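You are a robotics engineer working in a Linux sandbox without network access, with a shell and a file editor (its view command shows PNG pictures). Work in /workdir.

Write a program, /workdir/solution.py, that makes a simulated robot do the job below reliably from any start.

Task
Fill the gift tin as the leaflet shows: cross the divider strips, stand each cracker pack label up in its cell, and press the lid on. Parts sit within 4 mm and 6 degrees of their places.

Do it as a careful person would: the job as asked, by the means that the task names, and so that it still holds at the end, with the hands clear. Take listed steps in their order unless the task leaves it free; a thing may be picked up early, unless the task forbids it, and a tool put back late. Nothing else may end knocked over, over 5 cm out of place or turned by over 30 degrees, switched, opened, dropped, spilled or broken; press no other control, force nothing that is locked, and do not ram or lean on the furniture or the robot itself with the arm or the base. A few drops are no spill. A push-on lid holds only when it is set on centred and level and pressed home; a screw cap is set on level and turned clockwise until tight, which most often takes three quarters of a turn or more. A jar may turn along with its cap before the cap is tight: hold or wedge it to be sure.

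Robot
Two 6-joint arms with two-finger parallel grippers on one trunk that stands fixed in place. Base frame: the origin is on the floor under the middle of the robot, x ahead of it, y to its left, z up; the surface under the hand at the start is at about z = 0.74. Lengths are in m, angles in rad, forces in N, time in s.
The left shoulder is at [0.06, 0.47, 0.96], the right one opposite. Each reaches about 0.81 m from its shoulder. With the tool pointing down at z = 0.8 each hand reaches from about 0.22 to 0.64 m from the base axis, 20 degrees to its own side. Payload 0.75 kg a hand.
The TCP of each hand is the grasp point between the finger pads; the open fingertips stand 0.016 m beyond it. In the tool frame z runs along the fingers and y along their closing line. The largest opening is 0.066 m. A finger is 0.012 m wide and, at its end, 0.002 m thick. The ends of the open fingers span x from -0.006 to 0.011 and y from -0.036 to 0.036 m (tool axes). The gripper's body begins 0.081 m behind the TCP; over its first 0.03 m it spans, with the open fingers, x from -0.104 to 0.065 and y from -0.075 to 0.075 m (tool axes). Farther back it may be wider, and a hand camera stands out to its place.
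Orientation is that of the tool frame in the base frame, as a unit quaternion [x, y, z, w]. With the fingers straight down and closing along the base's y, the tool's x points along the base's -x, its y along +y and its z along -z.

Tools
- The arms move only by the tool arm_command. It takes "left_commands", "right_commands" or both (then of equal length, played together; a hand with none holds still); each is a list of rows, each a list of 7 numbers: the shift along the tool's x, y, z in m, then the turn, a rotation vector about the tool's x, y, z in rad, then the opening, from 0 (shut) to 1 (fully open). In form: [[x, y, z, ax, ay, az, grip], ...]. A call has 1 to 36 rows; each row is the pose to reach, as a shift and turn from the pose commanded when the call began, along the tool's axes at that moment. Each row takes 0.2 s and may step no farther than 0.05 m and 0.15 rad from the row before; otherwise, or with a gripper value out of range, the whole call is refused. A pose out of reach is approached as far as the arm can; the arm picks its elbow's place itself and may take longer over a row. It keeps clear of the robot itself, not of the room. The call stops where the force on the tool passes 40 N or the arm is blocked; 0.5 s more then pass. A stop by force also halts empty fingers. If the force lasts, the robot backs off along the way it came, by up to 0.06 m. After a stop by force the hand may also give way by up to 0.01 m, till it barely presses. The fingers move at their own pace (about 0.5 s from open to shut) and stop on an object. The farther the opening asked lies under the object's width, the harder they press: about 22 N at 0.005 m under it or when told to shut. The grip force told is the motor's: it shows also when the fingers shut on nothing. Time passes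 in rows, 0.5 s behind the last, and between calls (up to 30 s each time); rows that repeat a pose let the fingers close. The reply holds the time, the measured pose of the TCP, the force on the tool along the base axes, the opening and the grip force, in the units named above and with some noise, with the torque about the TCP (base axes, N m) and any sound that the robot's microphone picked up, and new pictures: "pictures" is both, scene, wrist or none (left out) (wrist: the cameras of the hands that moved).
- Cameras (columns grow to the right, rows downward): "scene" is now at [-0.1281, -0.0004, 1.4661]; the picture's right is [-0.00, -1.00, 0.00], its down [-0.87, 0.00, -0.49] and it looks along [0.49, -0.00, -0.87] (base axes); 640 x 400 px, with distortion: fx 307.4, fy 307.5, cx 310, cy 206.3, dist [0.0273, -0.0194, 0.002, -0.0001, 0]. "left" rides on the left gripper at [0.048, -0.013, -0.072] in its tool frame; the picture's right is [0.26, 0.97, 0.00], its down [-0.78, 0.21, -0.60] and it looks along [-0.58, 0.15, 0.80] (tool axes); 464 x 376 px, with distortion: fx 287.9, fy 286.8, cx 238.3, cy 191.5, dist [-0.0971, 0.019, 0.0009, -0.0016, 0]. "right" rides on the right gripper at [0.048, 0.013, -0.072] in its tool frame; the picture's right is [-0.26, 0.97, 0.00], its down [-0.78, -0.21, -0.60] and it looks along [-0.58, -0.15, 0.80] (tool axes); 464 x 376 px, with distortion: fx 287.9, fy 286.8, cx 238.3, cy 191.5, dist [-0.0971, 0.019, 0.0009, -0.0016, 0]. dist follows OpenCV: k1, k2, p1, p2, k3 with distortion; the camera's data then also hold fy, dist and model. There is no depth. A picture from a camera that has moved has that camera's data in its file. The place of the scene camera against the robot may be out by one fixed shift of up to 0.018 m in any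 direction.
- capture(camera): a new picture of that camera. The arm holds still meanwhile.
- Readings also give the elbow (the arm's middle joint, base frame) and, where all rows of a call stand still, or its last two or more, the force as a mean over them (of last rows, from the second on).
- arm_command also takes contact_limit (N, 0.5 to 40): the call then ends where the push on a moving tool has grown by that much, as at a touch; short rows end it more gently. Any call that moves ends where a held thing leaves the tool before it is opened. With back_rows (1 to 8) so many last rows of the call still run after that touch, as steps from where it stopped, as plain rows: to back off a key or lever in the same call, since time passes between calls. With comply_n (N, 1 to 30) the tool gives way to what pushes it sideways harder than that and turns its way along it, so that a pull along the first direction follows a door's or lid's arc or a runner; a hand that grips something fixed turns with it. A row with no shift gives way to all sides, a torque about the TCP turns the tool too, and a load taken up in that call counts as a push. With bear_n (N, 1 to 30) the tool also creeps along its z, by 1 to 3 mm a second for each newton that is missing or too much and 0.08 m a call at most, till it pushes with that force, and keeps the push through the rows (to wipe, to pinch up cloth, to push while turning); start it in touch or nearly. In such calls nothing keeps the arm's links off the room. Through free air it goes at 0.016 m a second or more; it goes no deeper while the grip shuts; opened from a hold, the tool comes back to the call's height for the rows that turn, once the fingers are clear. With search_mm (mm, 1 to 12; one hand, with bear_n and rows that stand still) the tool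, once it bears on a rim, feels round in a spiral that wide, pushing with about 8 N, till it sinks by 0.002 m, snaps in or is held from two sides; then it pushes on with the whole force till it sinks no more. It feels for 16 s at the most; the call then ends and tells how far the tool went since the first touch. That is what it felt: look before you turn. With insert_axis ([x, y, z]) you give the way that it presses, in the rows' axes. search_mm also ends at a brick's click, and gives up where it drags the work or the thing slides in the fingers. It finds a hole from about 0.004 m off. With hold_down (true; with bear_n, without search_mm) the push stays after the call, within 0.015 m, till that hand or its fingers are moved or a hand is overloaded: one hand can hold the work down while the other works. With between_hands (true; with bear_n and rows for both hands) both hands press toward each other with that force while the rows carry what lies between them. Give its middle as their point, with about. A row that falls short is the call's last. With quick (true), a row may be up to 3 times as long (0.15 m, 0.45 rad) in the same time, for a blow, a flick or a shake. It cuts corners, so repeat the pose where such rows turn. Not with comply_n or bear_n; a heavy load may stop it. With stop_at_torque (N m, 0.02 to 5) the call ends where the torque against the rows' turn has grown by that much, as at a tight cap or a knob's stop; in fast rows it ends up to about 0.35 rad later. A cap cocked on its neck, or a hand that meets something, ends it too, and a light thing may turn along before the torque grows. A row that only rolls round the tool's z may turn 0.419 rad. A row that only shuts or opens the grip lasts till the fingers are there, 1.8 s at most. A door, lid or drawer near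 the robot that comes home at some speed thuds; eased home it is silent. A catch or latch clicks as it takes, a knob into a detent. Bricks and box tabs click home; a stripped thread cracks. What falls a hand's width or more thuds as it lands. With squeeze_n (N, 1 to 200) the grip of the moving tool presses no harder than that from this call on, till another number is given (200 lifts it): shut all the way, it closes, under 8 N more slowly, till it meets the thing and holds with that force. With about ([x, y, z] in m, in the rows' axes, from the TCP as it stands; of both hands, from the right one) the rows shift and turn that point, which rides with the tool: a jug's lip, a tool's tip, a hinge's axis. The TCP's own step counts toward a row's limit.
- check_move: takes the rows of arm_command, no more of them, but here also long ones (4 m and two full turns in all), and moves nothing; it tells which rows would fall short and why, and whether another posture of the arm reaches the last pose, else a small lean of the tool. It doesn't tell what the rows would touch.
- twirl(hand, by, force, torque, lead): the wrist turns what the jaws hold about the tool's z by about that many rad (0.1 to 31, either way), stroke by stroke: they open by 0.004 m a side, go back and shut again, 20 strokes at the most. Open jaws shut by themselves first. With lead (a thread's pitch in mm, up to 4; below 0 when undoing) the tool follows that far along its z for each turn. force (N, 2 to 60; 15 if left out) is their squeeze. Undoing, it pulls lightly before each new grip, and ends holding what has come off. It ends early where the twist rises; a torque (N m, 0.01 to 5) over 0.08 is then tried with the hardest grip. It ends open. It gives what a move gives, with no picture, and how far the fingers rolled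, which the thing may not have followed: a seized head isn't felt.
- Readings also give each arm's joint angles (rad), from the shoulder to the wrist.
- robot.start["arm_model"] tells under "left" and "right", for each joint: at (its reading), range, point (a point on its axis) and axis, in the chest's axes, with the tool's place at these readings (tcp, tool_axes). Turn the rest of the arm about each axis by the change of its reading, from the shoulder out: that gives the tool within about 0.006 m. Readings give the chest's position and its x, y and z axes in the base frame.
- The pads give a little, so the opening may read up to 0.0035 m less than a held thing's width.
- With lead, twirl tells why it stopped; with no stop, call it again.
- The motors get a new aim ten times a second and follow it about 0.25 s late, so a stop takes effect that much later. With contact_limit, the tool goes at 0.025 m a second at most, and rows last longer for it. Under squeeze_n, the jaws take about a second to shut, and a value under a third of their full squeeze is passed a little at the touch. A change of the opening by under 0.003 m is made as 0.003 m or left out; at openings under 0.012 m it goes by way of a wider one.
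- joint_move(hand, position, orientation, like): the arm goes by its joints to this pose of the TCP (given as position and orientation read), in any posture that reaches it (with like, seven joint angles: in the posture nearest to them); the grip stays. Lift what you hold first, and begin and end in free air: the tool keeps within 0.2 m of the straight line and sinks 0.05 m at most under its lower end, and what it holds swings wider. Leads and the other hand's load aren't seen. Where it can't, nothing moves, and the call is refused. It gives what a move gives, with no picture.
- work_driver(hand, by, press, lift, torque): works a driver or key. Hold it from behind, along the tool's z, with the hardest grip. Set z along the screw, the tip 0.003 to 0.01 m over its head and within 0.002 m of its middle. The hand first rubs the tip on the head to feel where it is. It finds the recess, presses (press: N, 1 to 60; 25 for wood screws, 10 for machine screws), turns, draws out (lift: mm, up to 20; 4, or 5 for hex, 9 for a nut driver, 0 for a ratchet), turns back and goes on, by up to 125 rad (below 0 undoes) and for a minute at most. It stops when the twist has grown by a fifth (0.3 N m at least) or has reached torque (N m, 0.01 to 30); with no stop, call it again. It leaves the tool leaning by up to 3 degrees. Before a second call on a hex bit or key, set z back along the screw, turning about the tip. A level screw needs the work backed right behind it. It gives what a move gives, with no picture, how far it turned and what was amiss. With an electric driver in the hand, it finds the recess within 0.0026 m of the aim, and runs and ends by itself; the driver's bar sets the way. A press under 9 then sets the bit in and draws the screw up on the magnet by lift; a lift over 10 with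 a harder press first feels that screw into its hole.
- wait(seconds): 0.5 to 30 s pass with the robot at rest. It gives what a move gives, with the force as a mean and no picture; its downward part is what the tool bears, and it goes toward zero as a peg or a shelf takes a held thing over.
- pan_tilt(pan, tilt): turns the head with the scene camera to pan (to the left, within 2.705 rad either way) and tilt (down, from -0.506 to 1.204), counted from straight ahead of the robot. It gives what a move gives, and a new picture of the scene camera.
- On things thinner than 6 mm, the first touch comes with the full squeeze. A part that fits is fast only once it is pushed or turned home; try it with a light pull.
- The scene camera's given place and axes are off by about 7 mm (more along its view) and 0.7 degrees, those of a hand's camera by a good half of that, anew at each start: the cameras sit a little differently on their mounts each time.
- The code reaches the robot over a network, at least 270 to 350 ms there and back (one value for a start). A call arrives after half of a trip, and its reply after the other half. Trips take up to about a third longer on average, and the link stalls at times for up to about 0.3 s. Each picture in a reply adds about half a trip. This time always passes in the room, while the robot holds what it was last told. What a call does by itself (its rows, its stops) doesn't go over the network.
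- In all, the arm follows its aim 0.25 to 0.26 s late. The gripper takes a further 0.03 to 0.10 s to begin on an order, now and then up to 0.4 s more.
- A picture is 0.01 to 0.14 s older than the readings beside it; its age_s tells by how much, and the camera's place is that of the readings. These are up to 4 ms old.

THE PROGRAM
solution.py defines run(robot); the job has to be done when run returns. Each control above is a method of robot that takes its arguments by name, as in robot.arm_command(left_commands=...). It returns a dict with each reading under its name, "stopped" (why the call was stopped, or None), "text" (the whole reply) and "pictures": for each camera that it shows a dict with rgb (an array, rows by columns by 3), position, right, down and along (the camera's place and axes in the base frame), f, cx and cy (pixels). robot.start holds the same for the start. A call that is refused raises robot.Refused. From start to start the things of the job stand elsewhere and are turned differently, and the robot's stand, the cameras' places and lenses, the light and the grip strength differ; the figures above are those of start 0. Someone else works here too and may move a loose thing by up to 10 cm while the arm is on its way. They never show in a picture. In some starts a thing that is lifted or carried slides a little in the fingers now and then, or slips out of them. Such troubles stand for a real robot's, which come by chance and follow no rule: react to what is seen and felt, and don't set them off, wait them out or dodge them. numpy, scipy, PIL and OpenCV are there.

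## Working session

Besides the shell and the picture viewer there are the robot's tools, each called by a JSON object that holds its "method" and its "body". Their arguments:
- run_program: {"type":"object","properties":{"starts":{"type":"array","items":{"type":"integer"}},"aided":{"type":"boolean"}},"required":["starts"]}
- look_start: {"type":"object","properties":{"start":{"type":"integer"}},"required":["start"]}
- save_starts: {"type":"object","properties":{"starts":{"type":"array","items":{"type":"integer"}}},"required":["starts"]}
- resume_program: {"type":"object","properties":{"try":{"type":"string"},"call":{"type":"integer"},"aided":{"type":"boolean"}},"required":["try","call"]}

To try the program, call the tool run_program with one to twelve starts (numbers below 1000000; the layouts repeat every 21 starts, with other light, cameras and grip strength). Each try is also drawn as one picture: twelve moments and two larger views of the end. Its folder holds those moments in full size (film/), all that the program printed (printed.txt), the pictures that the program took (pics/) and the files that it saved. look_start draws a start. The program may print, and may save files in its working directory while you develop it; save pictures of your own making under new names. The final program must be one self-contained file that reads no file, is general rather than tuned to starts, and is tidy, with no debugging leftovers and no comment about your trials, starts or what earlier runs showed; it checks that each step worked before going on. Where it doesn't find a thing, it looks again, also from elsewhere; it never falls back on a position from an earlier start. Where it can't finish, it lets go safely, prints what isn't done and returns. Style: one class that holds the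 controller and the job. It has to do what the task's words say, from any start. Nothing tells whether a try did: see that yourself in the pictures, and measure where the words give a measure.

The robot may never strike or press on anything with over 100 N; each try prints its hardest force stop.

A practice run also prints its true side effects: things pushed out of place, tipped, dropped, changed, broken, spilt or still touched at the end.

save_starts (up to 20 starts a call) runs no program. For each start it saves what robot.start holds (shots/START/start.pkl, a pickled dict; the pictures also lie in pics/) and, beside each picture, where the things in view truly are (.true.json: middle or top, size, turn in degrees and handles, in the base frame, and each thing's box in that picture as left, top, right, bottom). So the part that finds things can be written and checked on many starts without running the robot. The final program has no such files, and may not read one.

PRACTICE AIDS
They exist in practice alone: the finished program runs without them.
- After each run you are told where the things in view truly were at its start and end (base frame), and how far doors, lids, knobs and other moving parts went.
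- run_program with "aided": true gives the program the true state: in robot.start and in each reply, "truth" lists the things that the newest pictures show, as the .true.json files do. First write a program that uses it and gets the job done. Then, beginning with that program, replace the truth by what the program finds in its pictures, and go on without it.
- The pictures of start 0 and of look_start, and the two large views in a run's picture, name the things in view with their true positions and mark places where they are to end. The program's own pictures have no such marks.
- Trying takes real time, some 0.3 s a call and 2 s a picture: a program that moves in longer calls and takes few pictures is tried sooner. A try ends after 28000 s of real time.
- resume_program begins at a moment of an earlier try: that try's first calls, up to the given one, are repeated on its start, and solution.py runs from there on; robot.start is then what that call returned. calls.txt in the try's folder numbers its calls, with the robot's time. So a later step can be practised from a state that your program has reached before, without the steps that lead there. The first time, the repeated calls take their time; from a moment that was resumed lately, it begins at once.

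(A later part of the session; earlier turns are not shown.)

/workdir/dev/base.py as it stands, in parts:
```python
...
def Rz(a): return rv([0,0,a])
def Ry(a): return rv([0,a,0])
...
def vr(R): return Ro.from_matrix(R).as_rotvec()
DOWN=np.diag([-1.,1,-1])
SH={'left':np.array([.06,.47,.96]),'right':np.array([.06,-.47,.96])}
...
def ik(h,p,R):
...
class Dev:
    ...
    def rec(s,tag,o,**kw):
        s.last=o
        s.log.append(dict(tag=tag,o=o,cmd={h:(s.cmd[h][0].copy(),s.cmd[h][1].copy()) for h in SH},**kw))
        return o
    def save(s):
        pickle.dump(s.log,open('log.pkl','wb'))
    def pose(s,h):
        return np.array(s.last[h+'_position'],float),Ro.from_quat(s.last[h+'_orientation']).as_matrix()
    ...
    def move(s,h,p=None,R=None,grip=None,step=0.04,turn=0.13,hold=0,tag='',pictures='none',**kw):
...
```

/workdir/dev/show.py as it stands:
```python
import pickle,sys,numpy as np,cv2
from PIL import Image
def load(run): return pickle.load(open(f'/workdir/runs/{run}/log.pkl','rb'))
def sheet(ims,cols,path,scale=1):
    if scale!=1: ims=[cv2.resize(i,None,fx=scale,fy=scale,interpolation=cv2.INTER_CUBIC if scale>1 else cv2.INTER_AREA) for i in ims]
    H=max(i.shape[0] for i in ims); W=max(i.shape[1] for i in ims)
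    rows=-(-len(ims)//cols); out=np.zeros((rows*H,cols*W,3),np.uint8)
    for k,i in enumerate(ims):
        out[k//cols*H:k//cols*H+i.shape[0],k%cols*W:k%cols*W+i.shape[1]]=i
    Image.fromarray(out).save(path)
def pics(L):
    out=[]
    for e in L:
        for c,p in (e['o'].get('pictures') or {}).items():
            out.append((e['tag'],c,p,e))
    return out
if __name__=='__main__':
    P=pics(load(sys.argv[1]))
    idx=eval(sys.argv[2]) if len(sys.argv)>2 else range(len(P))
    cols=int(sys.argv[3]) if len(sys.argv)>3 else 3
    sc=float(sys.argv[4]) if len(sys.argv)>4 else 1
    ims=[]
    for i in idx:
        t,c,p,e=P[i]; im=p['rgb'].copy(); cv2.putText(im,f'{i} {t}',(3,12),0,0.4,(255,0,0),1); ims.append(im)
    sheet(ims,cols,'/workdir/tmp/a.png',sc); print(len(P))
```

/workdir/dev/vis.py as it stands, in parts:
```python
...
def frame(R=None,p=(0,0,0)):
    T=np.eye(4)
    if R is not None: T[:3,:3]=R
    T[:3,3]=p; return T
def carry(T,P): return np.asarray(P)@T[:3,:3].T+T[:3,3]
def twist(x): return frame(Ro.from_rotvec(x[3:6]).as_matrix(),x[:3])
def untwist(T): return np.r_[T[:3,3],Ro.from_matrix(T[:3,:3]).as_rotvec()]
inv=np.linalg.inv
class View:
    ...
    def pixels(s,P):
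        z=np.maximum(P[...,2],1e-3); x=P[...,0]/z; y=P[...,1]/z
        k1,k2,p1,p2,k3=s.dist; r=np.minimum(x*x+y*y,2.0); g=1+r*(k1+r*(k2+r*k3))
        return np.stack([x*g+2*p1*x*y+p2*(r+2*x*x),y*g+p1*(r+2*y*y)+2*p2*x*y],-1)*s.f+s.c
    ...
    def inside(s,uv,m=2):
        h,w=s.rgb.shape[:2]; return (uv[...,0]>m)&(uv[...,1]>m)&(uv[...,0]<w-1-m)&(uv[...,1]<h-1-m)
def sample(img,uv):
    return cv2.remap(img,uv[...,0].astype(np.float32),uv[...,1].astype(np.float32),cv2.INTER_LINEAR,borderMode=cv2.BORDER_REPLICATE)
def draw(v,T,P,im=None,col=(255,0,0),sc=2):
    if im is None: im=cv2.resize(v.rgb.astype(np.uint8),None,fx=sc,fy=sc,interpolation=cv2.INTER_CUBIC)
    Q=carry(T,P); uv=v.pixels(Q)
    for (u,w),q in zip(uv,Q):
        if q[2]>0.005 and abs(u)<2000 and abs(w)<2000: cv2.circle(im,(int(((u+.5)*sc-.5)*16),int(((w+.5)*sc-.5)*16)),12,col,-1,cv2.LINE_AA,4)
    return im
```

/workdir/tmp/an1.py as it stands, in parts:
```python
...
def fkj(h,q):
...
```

```bash
cd /workdir; cat > tmp/an4.py <<'E'
import sys; sys.path.insert(0,'dev'); sys.path.insert(0,'tmp')
from an2 import *
for run in ('007_start4','007_start1'):
  L=load(run)
  for h in SH:
    R=[]
    for e in L:
        o=e['o']; q=np.delete(o[h+'_joint angles'],2); t,Rr,*_=fkj(h,q)
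        R.append(np.r_[t-o[h+'_position'],vr(Rr@Ro.from_quat(o[h+'_orientation']).as_matrix().T),Rr.T@(t-o[h+'_position'])]*1000)
    R=np.array(R); print(h,R.mean(0).round(2).tolist(),R.std(0).round(2).tolist())
L=load('007_start4')
print([e['o']['left_joint angles'] for e in L[30:40]])
print([e['o']['left_position'] for e in L[30:40]])
E
python3 tmp/an4.py
cat > dev/e4.py <<'E'
def fk(h,q):
    s=1 if h=='right' else -1
    R1=Rz(s*q[0]); e=SH[h]+R1@Ry(q[1]+0.1974)@np.array([0,0,0.3059])
    R3=R1@Ry(q[1]+q[2]); w=e+0.3*R3[:,2]; R=R3@Rz(s*q[3])@Ry(q[4])@Rz(s*q[5])
    return w+0.2*R[:,2],R
def run(robot):
    s=Dev(robot)
    try: go(s)
    finally: s.save()
def go(s):
    h='right'
    s.move(h,[0.35,-0.1,0.95],DOWN)
    p,R=np.array([0.35,-0.05,0.93]),DOWN
    o=s.r.joint_move(hand=h,position=p.tolist(),orientation=Ro.from_matrix(R).as_quat().tolist()); s.cmd[h]=(p,R); s.rec('jm',o); print(o['text'])
    q0=np.delete(ik(h,p,R)[0],2)
    def jm(q,n,tag,hold=0):
        p,R=fk(h,q); d=np.linalg.norm(p-s.cmd[h][0])
        o=s.move(h,p,R,step=max(d,1e-4)/n*1.001,turn=.14,hold=hold,tag='_'+tag)
        print(tag,np.round((q-q0)*1000).astype(int).tolist(),'err',np.round((q-np.delete(o[h+'_joint angles'],2))*1000).astype(int).tolist(),o[h+'_force'],o[h+'_torque'])
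    for n in (1,5):
        for k in range(3):
            jm(q0+0.04,n,f'all+{n}'); jm(q0-0.04,n,f'all-{n}')
    for k in range(14): jm(q0-0.04+0.004*(k+1),1,'inc')
    jm(q0+0.016,1,'stay',10); jm(q0+0.016,1,'stay',10)
    for k in range(14): jm(q0+0.016-0.004*(k+1),1,'dec')
    for k in range(3):
        jm(q0+[-0.6,-0.3,0.4,0,0,-0.5],8,'far'); jm(q0,8,'back')
E
cat dev/base.py dev/e4.py > solution.py
```

```text
left [0.27, -0.08, -0.3, 0.67, 0.53, -1.13, -0.21, 0.0, 0.3] [0.22, 0.24, 0.32, 1.02, 1.19, 0.97, 0.26, 0.27, 0.32]
right [0.24, 0.15, -0.37, -0.48, 0.41, 0.88, -0.06, -0.07, 0.37] [0.25, 0.24, 0.36, 0.96, 1.37, 1.17, 0.32, 0.33, 0.32]
left [0.24, -0.12, -0.37, -0.03, 0.83, -0.75, -0.22, 0.03, 0.37] [0.18, 0.27, 0.3, 1.2, 1.15, 1.12, 0.24, 0.26, 0.3]
right [0.27, 0.13, -0.3, -0.33, 0.57, 0.6, -0.13, -0.17, 0.33] [0.28, 0.34, 0.35, 0.96, 1.44, 1.14, 0.3, 0.34, 0.36]
[[-0.134, -0.38, 0.0, 1.993, 0.01, 1.541, -0.138], [-0.134, -0.382, 0.0, 1.993, 0.01, 1.541, -0.138], [-0.134, -0.382, 0.0, 1.993, 0.01, 1.541, -0.138], [-0.134, -0.382, 0.0, 1.993, 0.01, 1.539, -0.138], [-0.134, -0.382, 0.0, 1.993, 0.01, 1.539, -0.138], [-0.134, -0.382, 0.0, 1.995, 0.01, 1.539, -0.138], [-0.134, -0.382, 0.0, 1.995, 0.01, 1.539, -0.138], [-0.134, -0.384, 0.0, 1.995, 0.01, 1.539, -0.138], [-0.134, -0.384, 0.0, 1.995, 0.01, 1.539, -0.138], [-0.134, -0.384, 0.0, 1.995, 0.01, 1.539, -0.138]]
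[[0.2994, 0.5004, 1.0487], [0.2998, 0.5002, 1.0486], [0.2997, 0.5001, 1.0486], [0.2996, 0.5002, 1.0486], [0.2996, 0.5001, 1.0485], [0.2995, 0.5001, 1.0485], [0.2995, 0.5001, 1.0485], [0.2994, 0.5001, 1.0486], [0.2993, 0.5001, 1.0486], [0.2993, 0.5001, 1.0486]]
```

{"method": "run_program", "body": {"starts": [4], "aided": true}}

```text
start 4: the program ran to its end; ended at 69 s after 50 calls; force stops 0; side effects: none; picture: runs/008_start4/film.png
truly, at the start (base frame, m): gift tin middle [0.555, -0.091, 0.772], turned -89.0 degrees; divider strip middle [0.557, -0.22, 0.765], turned 1.0 degrees; divider strip middle [0.558, -0.254, 0.765], turned 1.0 degrees; divider strip middle [0.559, -0.288, 0.765], turned 1.0 degrees; divider strip middle [0.56, -0.322, 0.765], turned 1.0 degrees; seaweed cracker pack middle [0.224, -0.001, 0.767], turned -74.0 degrees; soy cracker pack middle [0.272, 0.289, 0.767], turned -143.0 degrees; soy cracker pack middle [0.414, 0.092, 0.767], turned -52.0 degrees; soy cracker pack middle [0.496, 0.074, 0.767], turned -12.0 degrees; seaweed cracker pack middle [0.375, 0.182, 0.767], turned -163.0 degrees; shrimp cracker pack middle [0.524, 0.313, 0.767], turned 69.0 degrees; seaweed cracker pack middle [0.576, 0.088, 0.767], turned 153.0 degrees; seaweed cracker pack middle [0.533, 0.195, 0.767], turned 176.0 degrees; soy cracker pack middle [0.711, 0.193, 0.767], turned -9.0 degrees; tin lid middle [0.488, -0.478, 0.794], turned -100.0 degrees; strip rack middle [0.558, -0.271, 0.749], turned -89.0 degrees
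truly, at the end (base frame, m): gift tin middle [0.555, -0.091, 0.772], turned -89.0 degrees; divider strip middle [0.557, -0.22, 0.765], turned 1.0 degrees; divider strip middle [0.558, -0.254, 0.765], turned 1.0 degrees; divider strip middle [0.559, -0.288, 0.765], turned 1.0 degrees; divider strip middle [0.56, -0.322, 0.765], turned 1.0 degrees; seaweed cracker pack middle [0.224, -0.001, 0.767], turned -74.0 degrees; soy cracker pack middle [0.272, 0.289, 0.767], turned -143.0 degrees; soy cracker pack middle [0.414, 0.092, 0.767], turned -52.0 degrees; soy cracker pack middle [0.496, 0.074, 0.767], turned -12.0 degrees; seaweed cracker pack middle [0.375, 0.182, 0.767], turned -163.0 degrees; shrimp cracker pack middle [0.524, 0.313, 0.767], turned 69.0 degrees; seaweed cracker pack middle [0.576, 0.088, 0.767], turned 153.0 degrees; seaweed cracker pack middle [0.533, 0.195, 0.767], turned 176.0 degrees; soy cracker pack middle [0.711, 0.193, 0.767], turned -9.0 degrees; tin lid middle [0.488, -0.478, 0.794], turned -100.0 degrees; strip rack middle [0.558, -0.271, 0.749], turned -89.0 degrees
0.05]
inc [4, 4, 4, 4, 4, 4] err [3, -12, 6, 1, 3, 3] [0.1, 0.8, 3.1] [0.14, -0.26, 0.01]
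inc [8, 8, 8, 8, 8, 8] err [2, -10, 5, -1, 3, 2] [1.0, 2.1, 3.1] [0.11, -0.2, 0.02]
inc [12, 12, 12, 12, 12, 12] err [4, -11, 5, 0, 4, 4] [1.8, 0.9, 3.2] [0.17, -0.22, 0.03]
inc [16, 16, 16, 16, 16, 16] err [3, -11, 4, -1, 4, 3] [0.7, 0.7, 2.7] [0.16, -0.24, 0.04]
stay [16, 16, 16, 16, 16, 16] err [3, -12, 2, -1, 3, 3] [-0.4, -1.4, 3.0] [0.1, -0.22, 0.03]
stay [16, 16, 16, 16, 16, 16] err [3, -12, 1, -1, 3, 3] [-0.8, -1.2, 1.8] [0.1, -0.19, 0.03]
dec [12, 12, 12, 12, 12, 12] err [-1, -16, -3, -4, 0, -1] [0.7, 0.0, 0.9] [-0.15, 0.23, -0.03]
dec [8, 8, 8, 8, 8, 8] err [2, -20, -7, -6, -4, 0] [-4.8, -7.7, -0.4] [-0.16, 0.21, -0.04]
dec [4, 4, 4, 4, 4, 4] err [-2, -24, -6, -5, -2, -2] [-3.4, -4.2, -1.7] [-0.16, 0.21, -0.04]
dec [0, 0, 0, 0, 0, 0] err [1, -28, -10, -7, -3, -3] [-1.7, -1.1, -2.8] [-0.17, 0.25, -0.01]
dec [-4, -4, -4, -4, -4, -4] err [-1, -32, -4, -4, -5, 4] [-3.8, -5.5, -5.2] [0.22, -0.02, -0.02]
dec [-8, -8, -8, -8, -8, -8] err [-4, -36, -6, -1, -7, 0] [-2.1, -2.3, -5.3] [-0.08, 0.14, -0.03]
dec [-12, -12, -12, -12, -12, -12] err [-2, -39, -5, -3, -8, -1] [-0.9, -0.2, -4.8] [-0.01, 0.15, -0.04]
dec [-16, -16, -16, -16, -16, -16] err [-1, -41, -7, -4, -3, 2] [5.9, 8.3, -3.1] [-0.13, 0.24, -0.01]
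dec [-20, -20, -20, -20, -20, -20] err [0, -41, -9, -6, -6, 4] [0.7, 2.4, -6.2] [-0.01, 0.15, -0.06]
dec [-24, -24, -24, -24, -24, -24] err [1, -38, -11, -5, -1, 1] [3.5, 5.9, -4.2] [-0.15, 0.26, 0.0]
dec [-28, -28, -28, -28, -28, -28] err [-3, -42, -10, 0, -5, -1] [0.7, 2.7, -6.4] [-0.08, 0.17, -0.04]
dec [-32, -32, -32, -32, -32, -32] err [-1, -45, 3, -4, -9, -1] [5.7, 7.4, -3.5] [-0.22, 0.12, 0.01]
dec [-36, -36, -36, -36, -36, -36] err [0, -40, -1, -6, -1, 0] [7.8, 12.1, -1.5] [-0.06, 0.2, -0.06]
dec [-40, -40, -40, -40, -40, -40] err [-1, -42, -5, -5, -6, -3] [-0.2, -1.1, -5.4] [0.32, -0.07, -0.04]
far [-600, -300, 400, 0, 0, -500] err [3, -28, -8, -5, 14, 2] [13.5, 5.7, -1.0] [0.2, -0.2, -0.01]
back [0, 0, 0, 0, 0, 0] err [3, -4, -24, -5, 11, 8] [-9.7, -13.4, -2.5] [0.25, -0.03, -0.03]
far [-600, -300, 400, 0, 0, -500] err [-1, -32, 2, 0, 6, 0] [12.5, 5.7, -1.9] [0.17, -0.21, -0.06]
back [0, 0, 0, 0, 0, 0] err [-3, -4, -22, -7, 6, -1] [-9.4, -13.8, -2.9] [0.26, -0.07, 0.0]
far [-600, -300, 400, 0, 0, -500] err [1, -33, 4, 0, 2, -3] [12.5, 4.6, -2.3] [0.18, -0.22, 0.01]
back [0, 0, 0, 0, 0, 0] err [-4, 0, -28, 0, 4, 3] [-10.2, -13.4, -2.7] [0.29, -0.04, -0.04]
```

```bash
cd /workdir; r=$(ls runs | tail -1); grep -v "^left_\|^chest" runs/$r/printed.txt | head -50
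```

```text
           r t=1.1 cmd=[ 0.35 -0.1   0.95] err=[-0.5  0.7  6.8] rot=[ 0.3 -0.3  0.1] F=[1.6, 1.0, 4.1] op=0.066 gf=0.1 stop=None
time: 2.3
right_position: [0.3472, -0.0534, 0.9217]
right_orientation: [-0.001, 1.0, -0.009, -0.006]
right_force: [-8.8, -13.3, -3.1]
right_torque: [0.22, -0.14, 0.05]
right_opening: 0.066
right_grasp_force: 0.0
right_joint angles: [0.967, 0.586, 0.0, 1.169, 0.002, 1.407, 0.965]
right_elbow: [0.182, -0.292, 1.1769]
head pan, tilt: [-0.024, 0.862]
all+1 [40, 40, 40, 40, 40, 40] err [-3, -11, 12, 3, 0, 6] [0.6, 1.5, 3.3] [0.15, -0.27, 0.05]
all-1 [-40, -40, -40, -40, -40, -40] err [-1, -44, 0, -3, -15, -4] [2.2, 1.8, -4.9] [-0.15, 0.26, -0.01]
all+1 [40, 40, 40, 40, 40, 40] err [-1, -8, 7, 3, 2, 4] [1.8, 0.9, 3.1] [0.16, -0.25, 0.05]
all-1 [-40, -40, -40, -40, -40, -40] err [1, -35, -15, -7, -6, -4] [1.4, 0.6, -4.3] [-0.09, 0.28, -0.02]
all+1 [40, 40, 40, 40, 40, 40] err [-3, -11, 11, 3, -1, 2] [1.4, 2.2, 2.5] [0.16, -0.2, 0.04]
all-1 [-40, -40, -40, -40, -40, -40] err [3, -39, -12, -3, -8, -3] [0.9, 1.1, -4.9] [-0.15, 0.27, -0.06]
all+5 [40, 40, 40, 40, 40, 40] err [1, -13, 7, 3, 0, 1] [1.1, -0.8, 2.6] [0.14, -0.23, 0.08]
all-5 [-40, -40, -40, -40, -40, -40] err [-1, -33, -17, -2, -5, -4] [1.4, 2.5, -5.0] [-0.11, 0.22, -0.04]
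all+5 [40, 40, 40, 40, 40, 40] err [1, -8, 2, 2, 2, 1] [0.8, 2.2, 3.2] [0.14, -0.27, 0.06]
all-5 [-40, -40, -40, -40, -40, -40] err [3, -35, -15, -7, -5, 3] [2.9, 2.7, -5.6] [-0.13, 0.24, -0.02]
all+5 [40, 40, 40, 40, 40, 40] err [1, -6, 0, 5, 9, 2] [1.2, 2.1, 3.7] [0.17, -0.27, 0.03]
all-5 [-40, -40, -40, -40, -40, -40] err [-1, -39, -15, -2, -1, -1] [1.2, 1.7, -5.8] [-0.12, 0.24, -0.05]
inc [-36, -36, -36, -36, -36, -36] err [3, -33, -8, -1, 1, 3] [0.7, -0.2, -4.4] [0.14, -0.24, 0.05]
inc [-32, -32, -32, -32, -32, -32] err [0, -29, -4, 3, 3, 0] [6.6, 8.7, 0.2] [-0.17, 0.08, 0.01]
inc [-28, -28, -28, -28, -28, -28] err [1, -25, 0, 7, 4, 1] [6.4, 10.0, 1.2] [-0.02, -0.18, -0.03]
inc [-24, -24, -24, -24, -24, -24] err [3, -21, -1, 4, 6, 3] [-0.4, -1.2, -0.5] [0.14, -0.22, 0.01]
inc [-20, -20, -20, -20, -20, -20] err [2, -17, -2, 1, 5, 4] [4.9, 7.1, 3.7] [-0.3, 0.09, 0.02]
inc [-16, -16, -16, -16, -16, -16] err [2, -13, -5, 3, 9, 4] [5.2, 5.9, 2.5] [-0.19, -0.06, 0.02]
inc [-12, -12, -12, -12, -12, -12] err [1, -11, -6, 4, 9, 5] [1.5, 3.7, 2.2] [0.05, -0.18, 0.06]
inc [-8, -8, -8, -8, -8, -8] err [2, -12, -2, 2, 0, 5] [-6.1, -9.1, -0.8] [0.13, -0.23, 0.04]
inc [-4, -4, -4, -4, -4, -4] err [2, -10, -2, 1, 4, 4] [-0.7, -2.8, 2.7] [-0.04, -0.13, 0.06]
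inc [0, 0, 0, 0, 0, 0] err [3, -11, 2, 0, 2, 1] [-0.9, -1.2, 2.1] [0.13, -0.25, 0.05]
inc [4, 4, 4, 4, 4, 4] err [3, -12, 6, 1, 3, 3] [0.1, 0.8, 3.1] [0.14, -0.26, 0.01]
inc [8, 8, 8, 8, 8, 8] err [2, -10, 5, -1, 3, 2] [1.0, 2.1, 3.1] [0.11, -0.2, 0.02]
inc [12, 12, 12, 12, 12, 12] err [4, -11, 5, 0, 4, 4] [1.8, 0.9, 3.2] [0.17, -0.22, 0.03]
inc [16, 16, 16, 16, 16, 16] err [3, -11, 4, -1, 4, 3] [0.7, 0.7, 2.7] [0.16, -0.24, 0.04]
stay [16, 16, 16, 16, 16, 16] err [3, -12, 2, -1, 3, 3] [-0.4, -1.4, 3.0] [0.1, -0.22, 0.03]
stay [16, 16, 16, 16, 16, 16] err [3, -12, 1, -1, 3, 3] [-0.8, -1.2, 1.8] [0.1, -0.19, 0.03]
dec [12, 12, 12, 12, 12, 12] err [-1, -16, -3, -4, 0, -1] [0.7, 0.0, 0.9] [-0.15, 0.23, -0.03]
dec [8, 8, 8, 8, 8, 8] err [2, -20, -7, -6, -4, 0] [-4.8, -7.7, -0.4] [-0.16, 0.21, -0.04]
dec [4, 4, 4, 4, 4, 4] err [-2, -24, -6, -5, -2, -2] [-3.4, -4.2, -1.7] [-0.16, 0.21, -0.04]
dec [0, 0, 0, 0, 0, 0] err [1, -28, -10, -7, -3, -3] [-1.7, -1.1, -2.8] [-0.17, 0.25, -0.01]
dec [-4, -4, -4, -4, -4, -4] err [-1, -32, -4, -4, -5, 4] [-3.8, -5.5, -5.2] [0.22, -0.02, -0.02]
dec [-8, -8, -8, -8, -8, -8] err [-4, -36, -6, -1, -7, 0] [-2.1, -2.3, -5.3] [-0.08, 0.14, -0.03]
dec [-12, -12, -12, -12, -12, -12] err [-2, -39, -5, -3, -8, -1] [-0.9, -0.2, -4.8] [-0.01, 0.15, -0.04]
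dec [-16, -16, -16, -16, -16, -16] err [-1, -41, -7, -4, -3, 2] [5.9, 8.3, -3.1] [-0.13, 0.24, -0.01]
dec [-20, -20, -20, -20, -20, -20] err [0, -41, -9, -6, -6, 4] [0.7, 2.4, -6.2] [-0.01, 0.15, -0.06]
dec [-24, -24, -24, -24, -24, -24] err [1, -38, -11, -5, -1, 1] [3.5, 5.9, -4.2] [-0.15, 0.26, 0.0]
dec [-28, -28, -28, -28, -28, -28] err [-3, -42, -10, 0, -5, -1] [0.7, 2.7, -6.4] [-0.08, 0.17, -0.04]
```

```bash
cd /workdir; python3 - <<'E'
s=open('dev/e4.py').read()
i=s.index("    def jm(")
s=s[:i]+'''    def jm(q,n,tag,hold=0,**kw):
        p,R=fk(h,q); d=np.linalg.norm(p-s.cmd[h][0])
        o=s.move(h,p,R,step=max(d,1e-4)/n*1.001,turn=.14,hold=hold,tag='_'+tag,**kw)
        return np.r_[(s.pose(h)[0]-p)*1000,(q-np.delete(o[h+'_joint angles'],2))*1000]
    dq=np.array([1,1,-1,1,1,1])
    for n,hold,amp,kw in ((1,0,.04,{}),(1,3,.04,{}),(10,0,.04,{}),(10,3,.04,{}),(3,0,.04,dict(contact_limit=35))):
        A=[];B=[]
        for k in range(7):
            A.append(jm(q0+amp*dq,n,'+',hold,**kw)); B.append(jm(q0-amp*dq,n,'-',hold,**kw))
        for X in (A,B): print(n,hold,kw,np.mean(X,0).round(1).tolist(),np.std(X,0).round(1).tolist())
'''
open('dev/e4.py','w').write(s)
E
cat dev/base.py dev/e4.py > solution.py
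```

```text
(no output)
```

{"method": "run_program", "body": {"starts": [4], "aided": true}}

```text
start 4: the program crashed; ended at 4 s after 4 calls; force stops 0; side effects: none; picture: runs/009_start4/film.png
truly, at the start (base frame, m): gift tin middle [0.555, -0.091, 0.772], turned -89.0 degrees; divider strip middle [0.557, -0.22, 0.765], turned 1.0 degrees; divider strip middle [0.558, -0.254, 0.765], turned 1.0 degrees; divider strip middle [0.559, -0.288, 0.765], turned 1.0 degrees; divider strip middle [0.56, -0.322, 0.765], turned 1.0 degrees; seaweed cracker pack middle [0.224, -0.001, 0.767], turned -74.0 degrees; soy cracker pack middle [0.272, 0.289, 0.767], turned -143.0 degrees; soy cracker pack middle [0.414, 0.092, 0.767], turned -52.0 degrees; soy cracker pack middle [0.496, 0.074, 0.767], turned -12.0 degrees; seaweed cracker pack middle [0.375, 0.182, 0.767], turned -163.0 degrees; shrimp cracker pack middle [0.524, 0.313, 0.767], turned 69.0 degrees; seaweed cracker pack middle [0.576, 0.088, 0.767], turned 153.0 degrees; seaweed cracker pack middle [0.533, 0.195, 0.767], turned 176.0 degrees; soy cracker pack middle [0.711, 0.193, 0.767], turned -9.0 degrees; tin lid middle [0.488, -0.478, 0.794], turned -100.0 degrees; strip rack middle [0.558, -0.271, 0.749], turned -89.0 degrees
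truly, at the end (base frame, m): gift tin middle [0.555, -0.091, 0.772], turned -89.0 degrees; divider strip middle [0.557, -0.22, 0.765], turned 1.0 degrees; divider strip middle [0.558, -0.254, 0.765], turned 1.0 degrees; divider strip middle [0.559, -0.288, 0.765], turned 1.0 degrees; divider strip middle [0.56, -0.322, 0.765], turned 1.0 degrees; seaweed cracker pack middle [0.224, -0.001, 0.767], turned -74.0 degrees; soy cracker pack middle [0.272, 0.289, 0.767], turned -143.0 degrees; soy cracker pack middle [0.414, 0.092, 0.767], turned -52.0 degrees; soy cracker pack middle [0.496, 0.074, 0.767], turned -12.0 degrees; seaweed cracker pack middle [0.375, 0.182, 0.767], turned -163.0 degrees; shrimp cracker pack middle [0.524, 0.313, 0.767], turned 69.0 degrees; seaweed cracker pack middle [0.576, 0.088, 0.767], turned 153.0 degrees; seaweed cracker pack middle [0.533, 0.195, 0.767], turned 176.0 degrees; soy cracker pack middle [0.711, 0.193, 0.767], turned -9.0 degrees; tin lid middle [0.488, -0.478, 0.794], turned -100.0 degrees; strip rack middle [0.558, -0.271, 0.749], turned -89.0 degrees
           r t=1.1 cmd=[ 0.35 -0.1   0.95] err=[-0.5  0.7  6.8] rot=[ 0.3 -0.3  0.1] F=[1.6, 1.0, 4.1] op=0.066 gf=0.1 stop=None
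time: 2.3
left_position: [0.3522, 0.2239, 1.079]
left_orientation: [0.002, 1.0, 0.005, -0.006]
left_force: [2.9, -2.2, 2.5]
left_torque: [0.05, 0.22, 0.0]
left_opening: 0.066
left_grasp_force: 0.0
left_joint angles: [0.7, 0.091, 0.0, 1.396, 0.0, 1.672, 0.696]
left_elbow: [0.126, 0.414, 1.2529]
right_position: [0.3472, -0.0534, 0.9217]
right_orientation: [-0.001, 1.0, -0.009, -0.006]
right_force: [-8.8, -13.3, -3.1]
right_torque: [0.22, -0.14, 0.05]
right_opening: 0.066
right_grasp_force: 0.0
right_joint angles: [0.967, 0.586, 0.0, 1.169, 0.002, 1.407, 0.965]
right_elbow: [0.182, -0.292, 1.1769]
chest position: [0.0, 0.0001, 0.96]
chest axes: [[1.0, 0.0, 0.0], [0.0, 1.0, 0.0], [0.0, 0.0, 1.0]]
head pan, tilt: [-0.024, 0.862]
Traceback (most recent call last):
  File "solution.py", line 100, in run
    try: go(s)
         ~~^^^
  File "solution.py", line 116, in go
    A.append(jm(q0+amp*dq,n,'+',hold,**kw)); B.append(jm(q0-amp*dq,n,'-',hold,**kw))
                                                      ~~^^^^^^^^^^^^^^^^^^^^^^^^^^^
  File "solution.py", line 110, in jm
    o=s.move(h,p,R,step=max(d,1e-4)/n*1.001,turn=.14,hold=hold,tag='_'+tag,**kw)
  File "solution.py", line 64, in move
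    o=s.r.arm_command(**a)
Refused: row 1 steps farther than a row can; nothing moved
```

```bash
cd /workdir; sed -i 's/,\.04,/,.025,/g; s/s.rec(.jm.,o); print(o\[.text.\])/s.rec("jm",o)/' dev/e4.py; cat dev/base.py dev/e4.py > solution.py
```

```text
(no output)
```

{"method": "run_program", "body": {"starts": [4], "aided": true}}

```text
start 4: the program ran to its end; ended at 159 s after 72 calls; force stops 0; side effects: none; picture: runs/010_start4/film.png
truly, at the start (base frame, m): gift tin middle [0.555, -0.091, 0.772], turned -89.0 degrees; divider strip middle [0.557, -0.22, 0.765], turned 1.0 degrees; divider strip middle [0.558, -0.254, 0.765], turned 1.0 degrees; divider strip middle [0.559, -0.288, 0.765], turned 1.0 degrees; divider strip middle [0.56, -0.322, 0.765], turned 1.0 degrees; seaweed cracker pack middle [0.224, -0.001, 0.767], turned -74.0 degrees; soy cracker pack middle [0.272, 0.289, 0.767], turned -143.0 degrees; soy cracker pack middle [0.414, 0.092, 0.767], turned -52.0 degrees; soy cracker pack middle [0.496, 0.074, 0.767], turned -12.0 degrees; seaweed cracker pack middle [0.375, 0.182, 0.767], turned -163.0 degrees; shrimp cracker pack middle [0.524, 0.313, 0.767], turned 69.0 degrees; seaweed cracker pack middle [0.576, 0.088, 0.767], turned 153.0 degrees; seaweed cracker pack middle [0.533, 0.195, 0.767], turned 176.0 degrees; soy cracker pack middle [0.711, 0.193, 0.767], turned -9.0 degrees; tin lid middle [0.488, -0.478, 0.794], turned -100.0 degrees; strip rack middle [0.558, -0.271, 0.749], turned -89.0 degrees
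truly, at the end (base frame, m): gift tin middle [0.555, -0.091, 0.772], turned -89.0 degrees; divider strip middle [0.557, -0.22, 0.765], turned 1.0 degrees; divider strip middle [0.558, -0.254, 0.765], turned 1.0 degrees; divider strip middle [0.559, -0.288, 0.765], turned 1.0 degrees; divider strip middle [0.56, -0.322, 0.765], turned 1.0 degrees; seaweed cracker pack middle [0.224, -0.001, 0.767], turned -74.0 degrees; soy cracker pack middle [0.272, 0.289, 0.767], turned -143.0 degrees; soy cracker pack middle [0.414, 0.092, 0.767], turned -52.0 degrees; soy cracker pack middle [0.496, 0.074, 0.767], turned -12.0 degrees; seaweed cracker pack middle [0.375, 0.182, 0.767], turned -163.0 degrees; shrimp cracker pack middle [0.524, 0.313, 0.767], turned 69.0 degrees; seaweed cracker pack middle [0.576, 0.088, 0.767], turned 153.0 degrees; seaweed cracker pack middle [0.533, 0.195, 0.767], turned 176.0 degrees; soy cracker pack middle [0.711, 0.193, 0.767], turned -9.0 degrees; tin lid middle [0.488, -0.478, 0.794], turned -100.0 degrees; strip rack middle [0.558, -0.271, 0.749], turned -89.0 degrees
           r t=1.1 cmd=[ 0.35 -0.1   0.95] err=[-0.5  0.7  6.8] rot=[ 0.3 -0.3  0.1] F=[1.6, 1.0, 4.1] op=0.066 gf=0.1 stop=None
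1 0 {} [-2.3, -2.6, -7.7, -2.4, -7.5, -15.2, 2.7, 5.0, 5.6] [0.7, 0.9, 0.8, 1.5, 4.1, 7.7, 2.1, 4.9, 1.4]
1 0 {} [0.2, -1.4, -18.4, 3.9, -40.4, 4.9, -4.6, -3.7, -1.2] [0.6, 1.1, 1.2, 2.1, 5.3, 6.8, 1.8, 6.3, 3.2]
1 3 {} [-3.0, -2.1, -8.6, -3.8, -9.4, -14.9, 1.7, 6.1, 1.5] [0.8, 0.7, 1.4, 2.0, 3.9, 6.7, 2.0, 4.5, 2.7]
1 3 {} [-1.1, -1.0, -19.0, 0.5, -39.5, 1.9, -3.7, -1.1, -1.2] [0.9, 0.8, 1.4, 2.3, 3.2, 5.2, 1.3, 4.3, 2.9]
10 0 {} [-1.3, -3.6, -7.4, 0.6, -5.4, -18.6, 1.7, 7.0, 5.1] [0.5, 0.3, 0.7, 1.0, 2.6, 3.4, 1.0, 2.7, 2.0]
10 0 {} [-2.7, -0.5, -17.9, -1.4, -36.6, 0.4, -4.6, -3.0, -2.7] [0.5, 0.2, 0.3, 1.0, 2.7, 3.7, 2.1, 3.7, 1.6]
10 3 {} [-1.8, -3.3, -7.4, -0.4, -4.9, -18.5, 2.0, 7.1, 3.2] [0.3, 0.3, 0.5, 1.0, 1.3, 1.0, 0.9, 1.6, 2.8]
10 3 {} [-2.6, -0.7, -18.0, -1.1, -35.6, -1.3, -5.1, -1.4, -3.2] [0.5, 0.2, 0.3, 0.9, 2.1, 3.3, 2.1, 3.3, 1.7]
3 0 {'contact_limit': 35} [-2.1, -3.1, -7.6, -1.2, -5.4, -18.2, 2.9, 6.4, 3.2] [0.9, 0.6, 0.8, 2.2, 5.2, 7.2, 1.0, 4.8, 4.1]
3 0 {'contact_limit': 35} [-3.1, -0.6, -18.3, -2.2, -37.8, 1.4, -4.9, -4.9, -3.9] [0.4, 0.6, 0.5, 1.7, 1.7, 4.4, 2.1, 3.7, 2.1]
```

```bash
cd /workdir; cat > tmp/fing.py <<'E'
import sys; sys.path.insert(0,'dev'); sys.path.insert(0,'tmp')
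from show import *
from vis import *
from scipy.ndimage import gaussian_filter1d as gf
from scipy.sparse import lil_matrix
np.set_printoptions(linewidth=200,suppress=True,precision=2)
def nominal(h):
    sg=1 if h=='right' else -1
    al=np.array([-.576,-.153*sg,.803]); al/=np.linalg.norm(al); r=np.array([-.2566*sg,.9665,0]); r-=al*(r@al); r/=np.linalg.norm(r)
    return frame(np.c_[r,np.cross(al,r),al],[.0483,.0129*sg,-.0724])
# lines in mm for the +y finger, y measured from the pad plane: (start,end)
M0=np.array([[[6.5,1.5,16],[19,15,-20]],   # outer edge, camera side
             [[6.5,0,16],[-2,0,16]],        # tip
             [[-2,0,16],[-16,1,-30]]],float) # inner edge, far side
NS=[16,4,20]
def model(M,w):
    X=[];D=[];S=[]
    for sg in (1,-1):
        for (a,b),n,pol in zip(M,NS,(-1,1,1)):
            t=np.linspace(.08,.95,n) if n>4 else np.linspace(.3,.7,n)
            P=(a+(b-a)*t[:,None])/1000+[0,w/2,0]; P[:,1]*=sg; d=(b-a)*[1,sg,1]*pol*sg
            X.append(P); D.append(np.tile(d/np.linalg.norm(d),(n,1)))
    return np.vstack(X),np.vstack(D)
def match(v,T,M,reach):
    X,D=model(M,v.w)
    uv=v.pixels(carry(T,X)); t=v.pixels(carry(T,X+D*1e-3))-uv; t/=np.linalg.norm(t,axis=1)[:,None]; n=np.c_[t[:,1],-t[:,0]]*-1
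    s=np.arange(-reach-4,reach+4.1,.5); G=uv[:,None]+s[None,:,None]*n[:,None]
    c=sample(v.rgb.max(2),G); r=gf(c,2,order=1)*4
    inner=np.roll(c,6,1); r=r*(inner<90)
    r[:,:8]=0; r[:,-8:]=0
    i=r.argmax(1); j=np.arange(len(i)); i=np.clip(i,1,len(s)-2); a,b,c2=r[j,i-1],r[j,i],r[j,i+1]
    off=s[i]+.25*(a-c2)/np.minimum(a-2*b+c2,-1e-6); q=uv+off[:,None]*n
    ok=v.inside(q,5)&(b>12)&(a>0)&(c2>0)
    return np.where(ok)[0],q[ok],n[ok]
SIG=np.array([.003]*3+[.006]*3)
def fit(v,M):
    x=v.x
    for reach in (28,20,10,5,3):
        idx,q,n=match(v,inv(v.N@twist(x)),M,reach); X=model(M,v.w)[0][idx]
        f=lambda x:np.r_[((v.pixels(carry(inv(v.N@twist(x)),X))-q)*n).sum(1),x/SIG*.5]
        r=least_squares(f,x,loss='cauchy',f_scale=max(.5,reach/6),x_scale=SIG); x=r.x
    v.x=x; return idx,q,n,np.median(np.abs(r.fun))
if __name__=='__main__':
  V=[]
  for s in range(40):
    d=pickle.load(open(f'shots/{s}/start.pkl','rb'))
    for h in ('left','right'):
        v=View(d['pictures'][h]); v.w=d[h+'_opening']; v.N=nominal(h); v.x=np.zeros(6); v.h=h
        v.G=inv(frame(Ro.from_quat(d[h+'_orientation']).as_matrix(),d[h+'_position']))@v.pose; V.append(v)
  M=M0.copy()
  free=np.ones((3,2,3),bool); free[0,:,2]=False; free[2,:,2]=False; free[1,:,0]=False; free[1,:,1]=False; free[2,0,1]=False
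  for it in range(4):
    Ms=[fit(v,M) for v in V]; good=[k for k,m in enumerate(Ms) if len(m[0])>50 and (m[3]<.6 or it<2)]
    nf=free.sum()
    def f(x):
        MM=M.copy(); MM[free]+=x[:nf]*1000; out=[]
        for i,k in enumerate(good):
            v=V[k]; m=Ms[k]; xx=v.x+x[nf+6*i:nf+6*i+6]
            out.append(np.r_[((v.pixels(carry(inv(v.N@twist(xx)),model(MM,v.w)[0][m[0]]))-m[1])*m[2]).sum(1),xx/SIG*.4])
        return np.concatenate(out+[x[:nf]/.005*.4])
    n=len(f(np.zeros(nf+6*len(good)))); S=lil_matrix((n,nf+6*len(good))); S[:,:nf]=1; o=0
    for i,k in enumerate(good): S[o:o+len(Ms[k][0])+6,nf+6*i:nf+6*i+6]=1; o+=len(Ms[k][0])+6
    r=least_squares(f,np.zeros(nf+6*len(good)),loss='soft_l1',f_scale=.5,jac_sparsity=S,x_scale='jac',max_nfev=25)
    M[free]+=r.x[:nf]*1000
    for i,k in enumerate(good): V[k].x=V[k].x+r.x[nf+6*i:nf+6*i+6]
    print(len(good),np.median(np.abs(r.fun)),M.round(2).tolist())
  for h in ('left','right'):
    X=np.array([untwist((V[k].N@twist(V[k].x))@inv(frame(V[k].N[:3,:3],V[k].N[:3,3])))*0+np.r_[(V[k].N@twist(V[k].x))[:3,3]-V[k].N[:3,3],V[k].x[3:]] for k in good if V[k].h==h])*1000; print(h,X.mean(0),X.std(0))
    Gd=np.array([V[k].G[:3,3]-V[k].N[:3,3] for k in good if V[k].h==h])*1000; print(Gd.std(0),[np.corrcoef(X[:,i],Gd[:,i])[0,1].round(2) for i in range(3)])
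  sheet([draw(v,inv(v.N@twist(v.x)),model(M,v.w)[0],sc=1) for v in V[:6]],3,'tmp/a.png')
  pickle.dump(M,open('tmp/fingM.pkl','wb'))
E
time python3 tmp/fing.py
```

```text
71 0.12672261694308812 [[[7.48, 0.71, 16.0], [15.71, 13.2, -20.0]], [[6.5, 0.0, 12.84], [-2.0, 0.0, 12.93]], [[-0.6, 0.0, 16.0], [-14.52, 3.02, -30.0]]]
80 0.08266227366532497 [[[7.72, 2.73, 16.0], [15.34, 17.18, -20.0]], [[6.5, 0.0, 16.61], [-2.0, 0.0, 16.7]], [[-2.25, 0.0, 16.0], [-18.44, 4.36, -30.0]]]
80 0.07811188179396195 [[[7.82, 2.52, 16.0], [15.29, 17.33, -20.0]], [[6.5, 0.0, 16.37], [-2.0, 0.0, 16.5]], [[-2.11, 0.0, 16.0], [-18.36, 4.4, -30.0]]]
80 0.08069310277377723 [[[7.83, 2.46, 16.0], [15.28, 17.29, -20.0]], [[6.5, 0.0, 16.47], [-2.0, 0.0, 16.59]], [[-2.17, 0.0, 16.0], [-18.38, 4.38, -30.0]]]
left [-0.34  0.02  0.35 -0.02  0.32 -1.23] [3.17 2.34 4.03 3.89 3.79 3.88]
[0.72 0.63 0.16] [np.float64(0.26), np.float64(-0.17), np.float64(0.17)]
right [-0.26 -0.23  0.45  0.46 -1.62  2.24] [ 3.58  3.16  4.01  4.12 13.19  8.35]
[0.83 0.78 0.2 ] [np.float64(-0.19), np.float64(-0.4), np.float64(0.12)]
real	0m34.985s
user	0m34.824s
sys	0m0.264s
```

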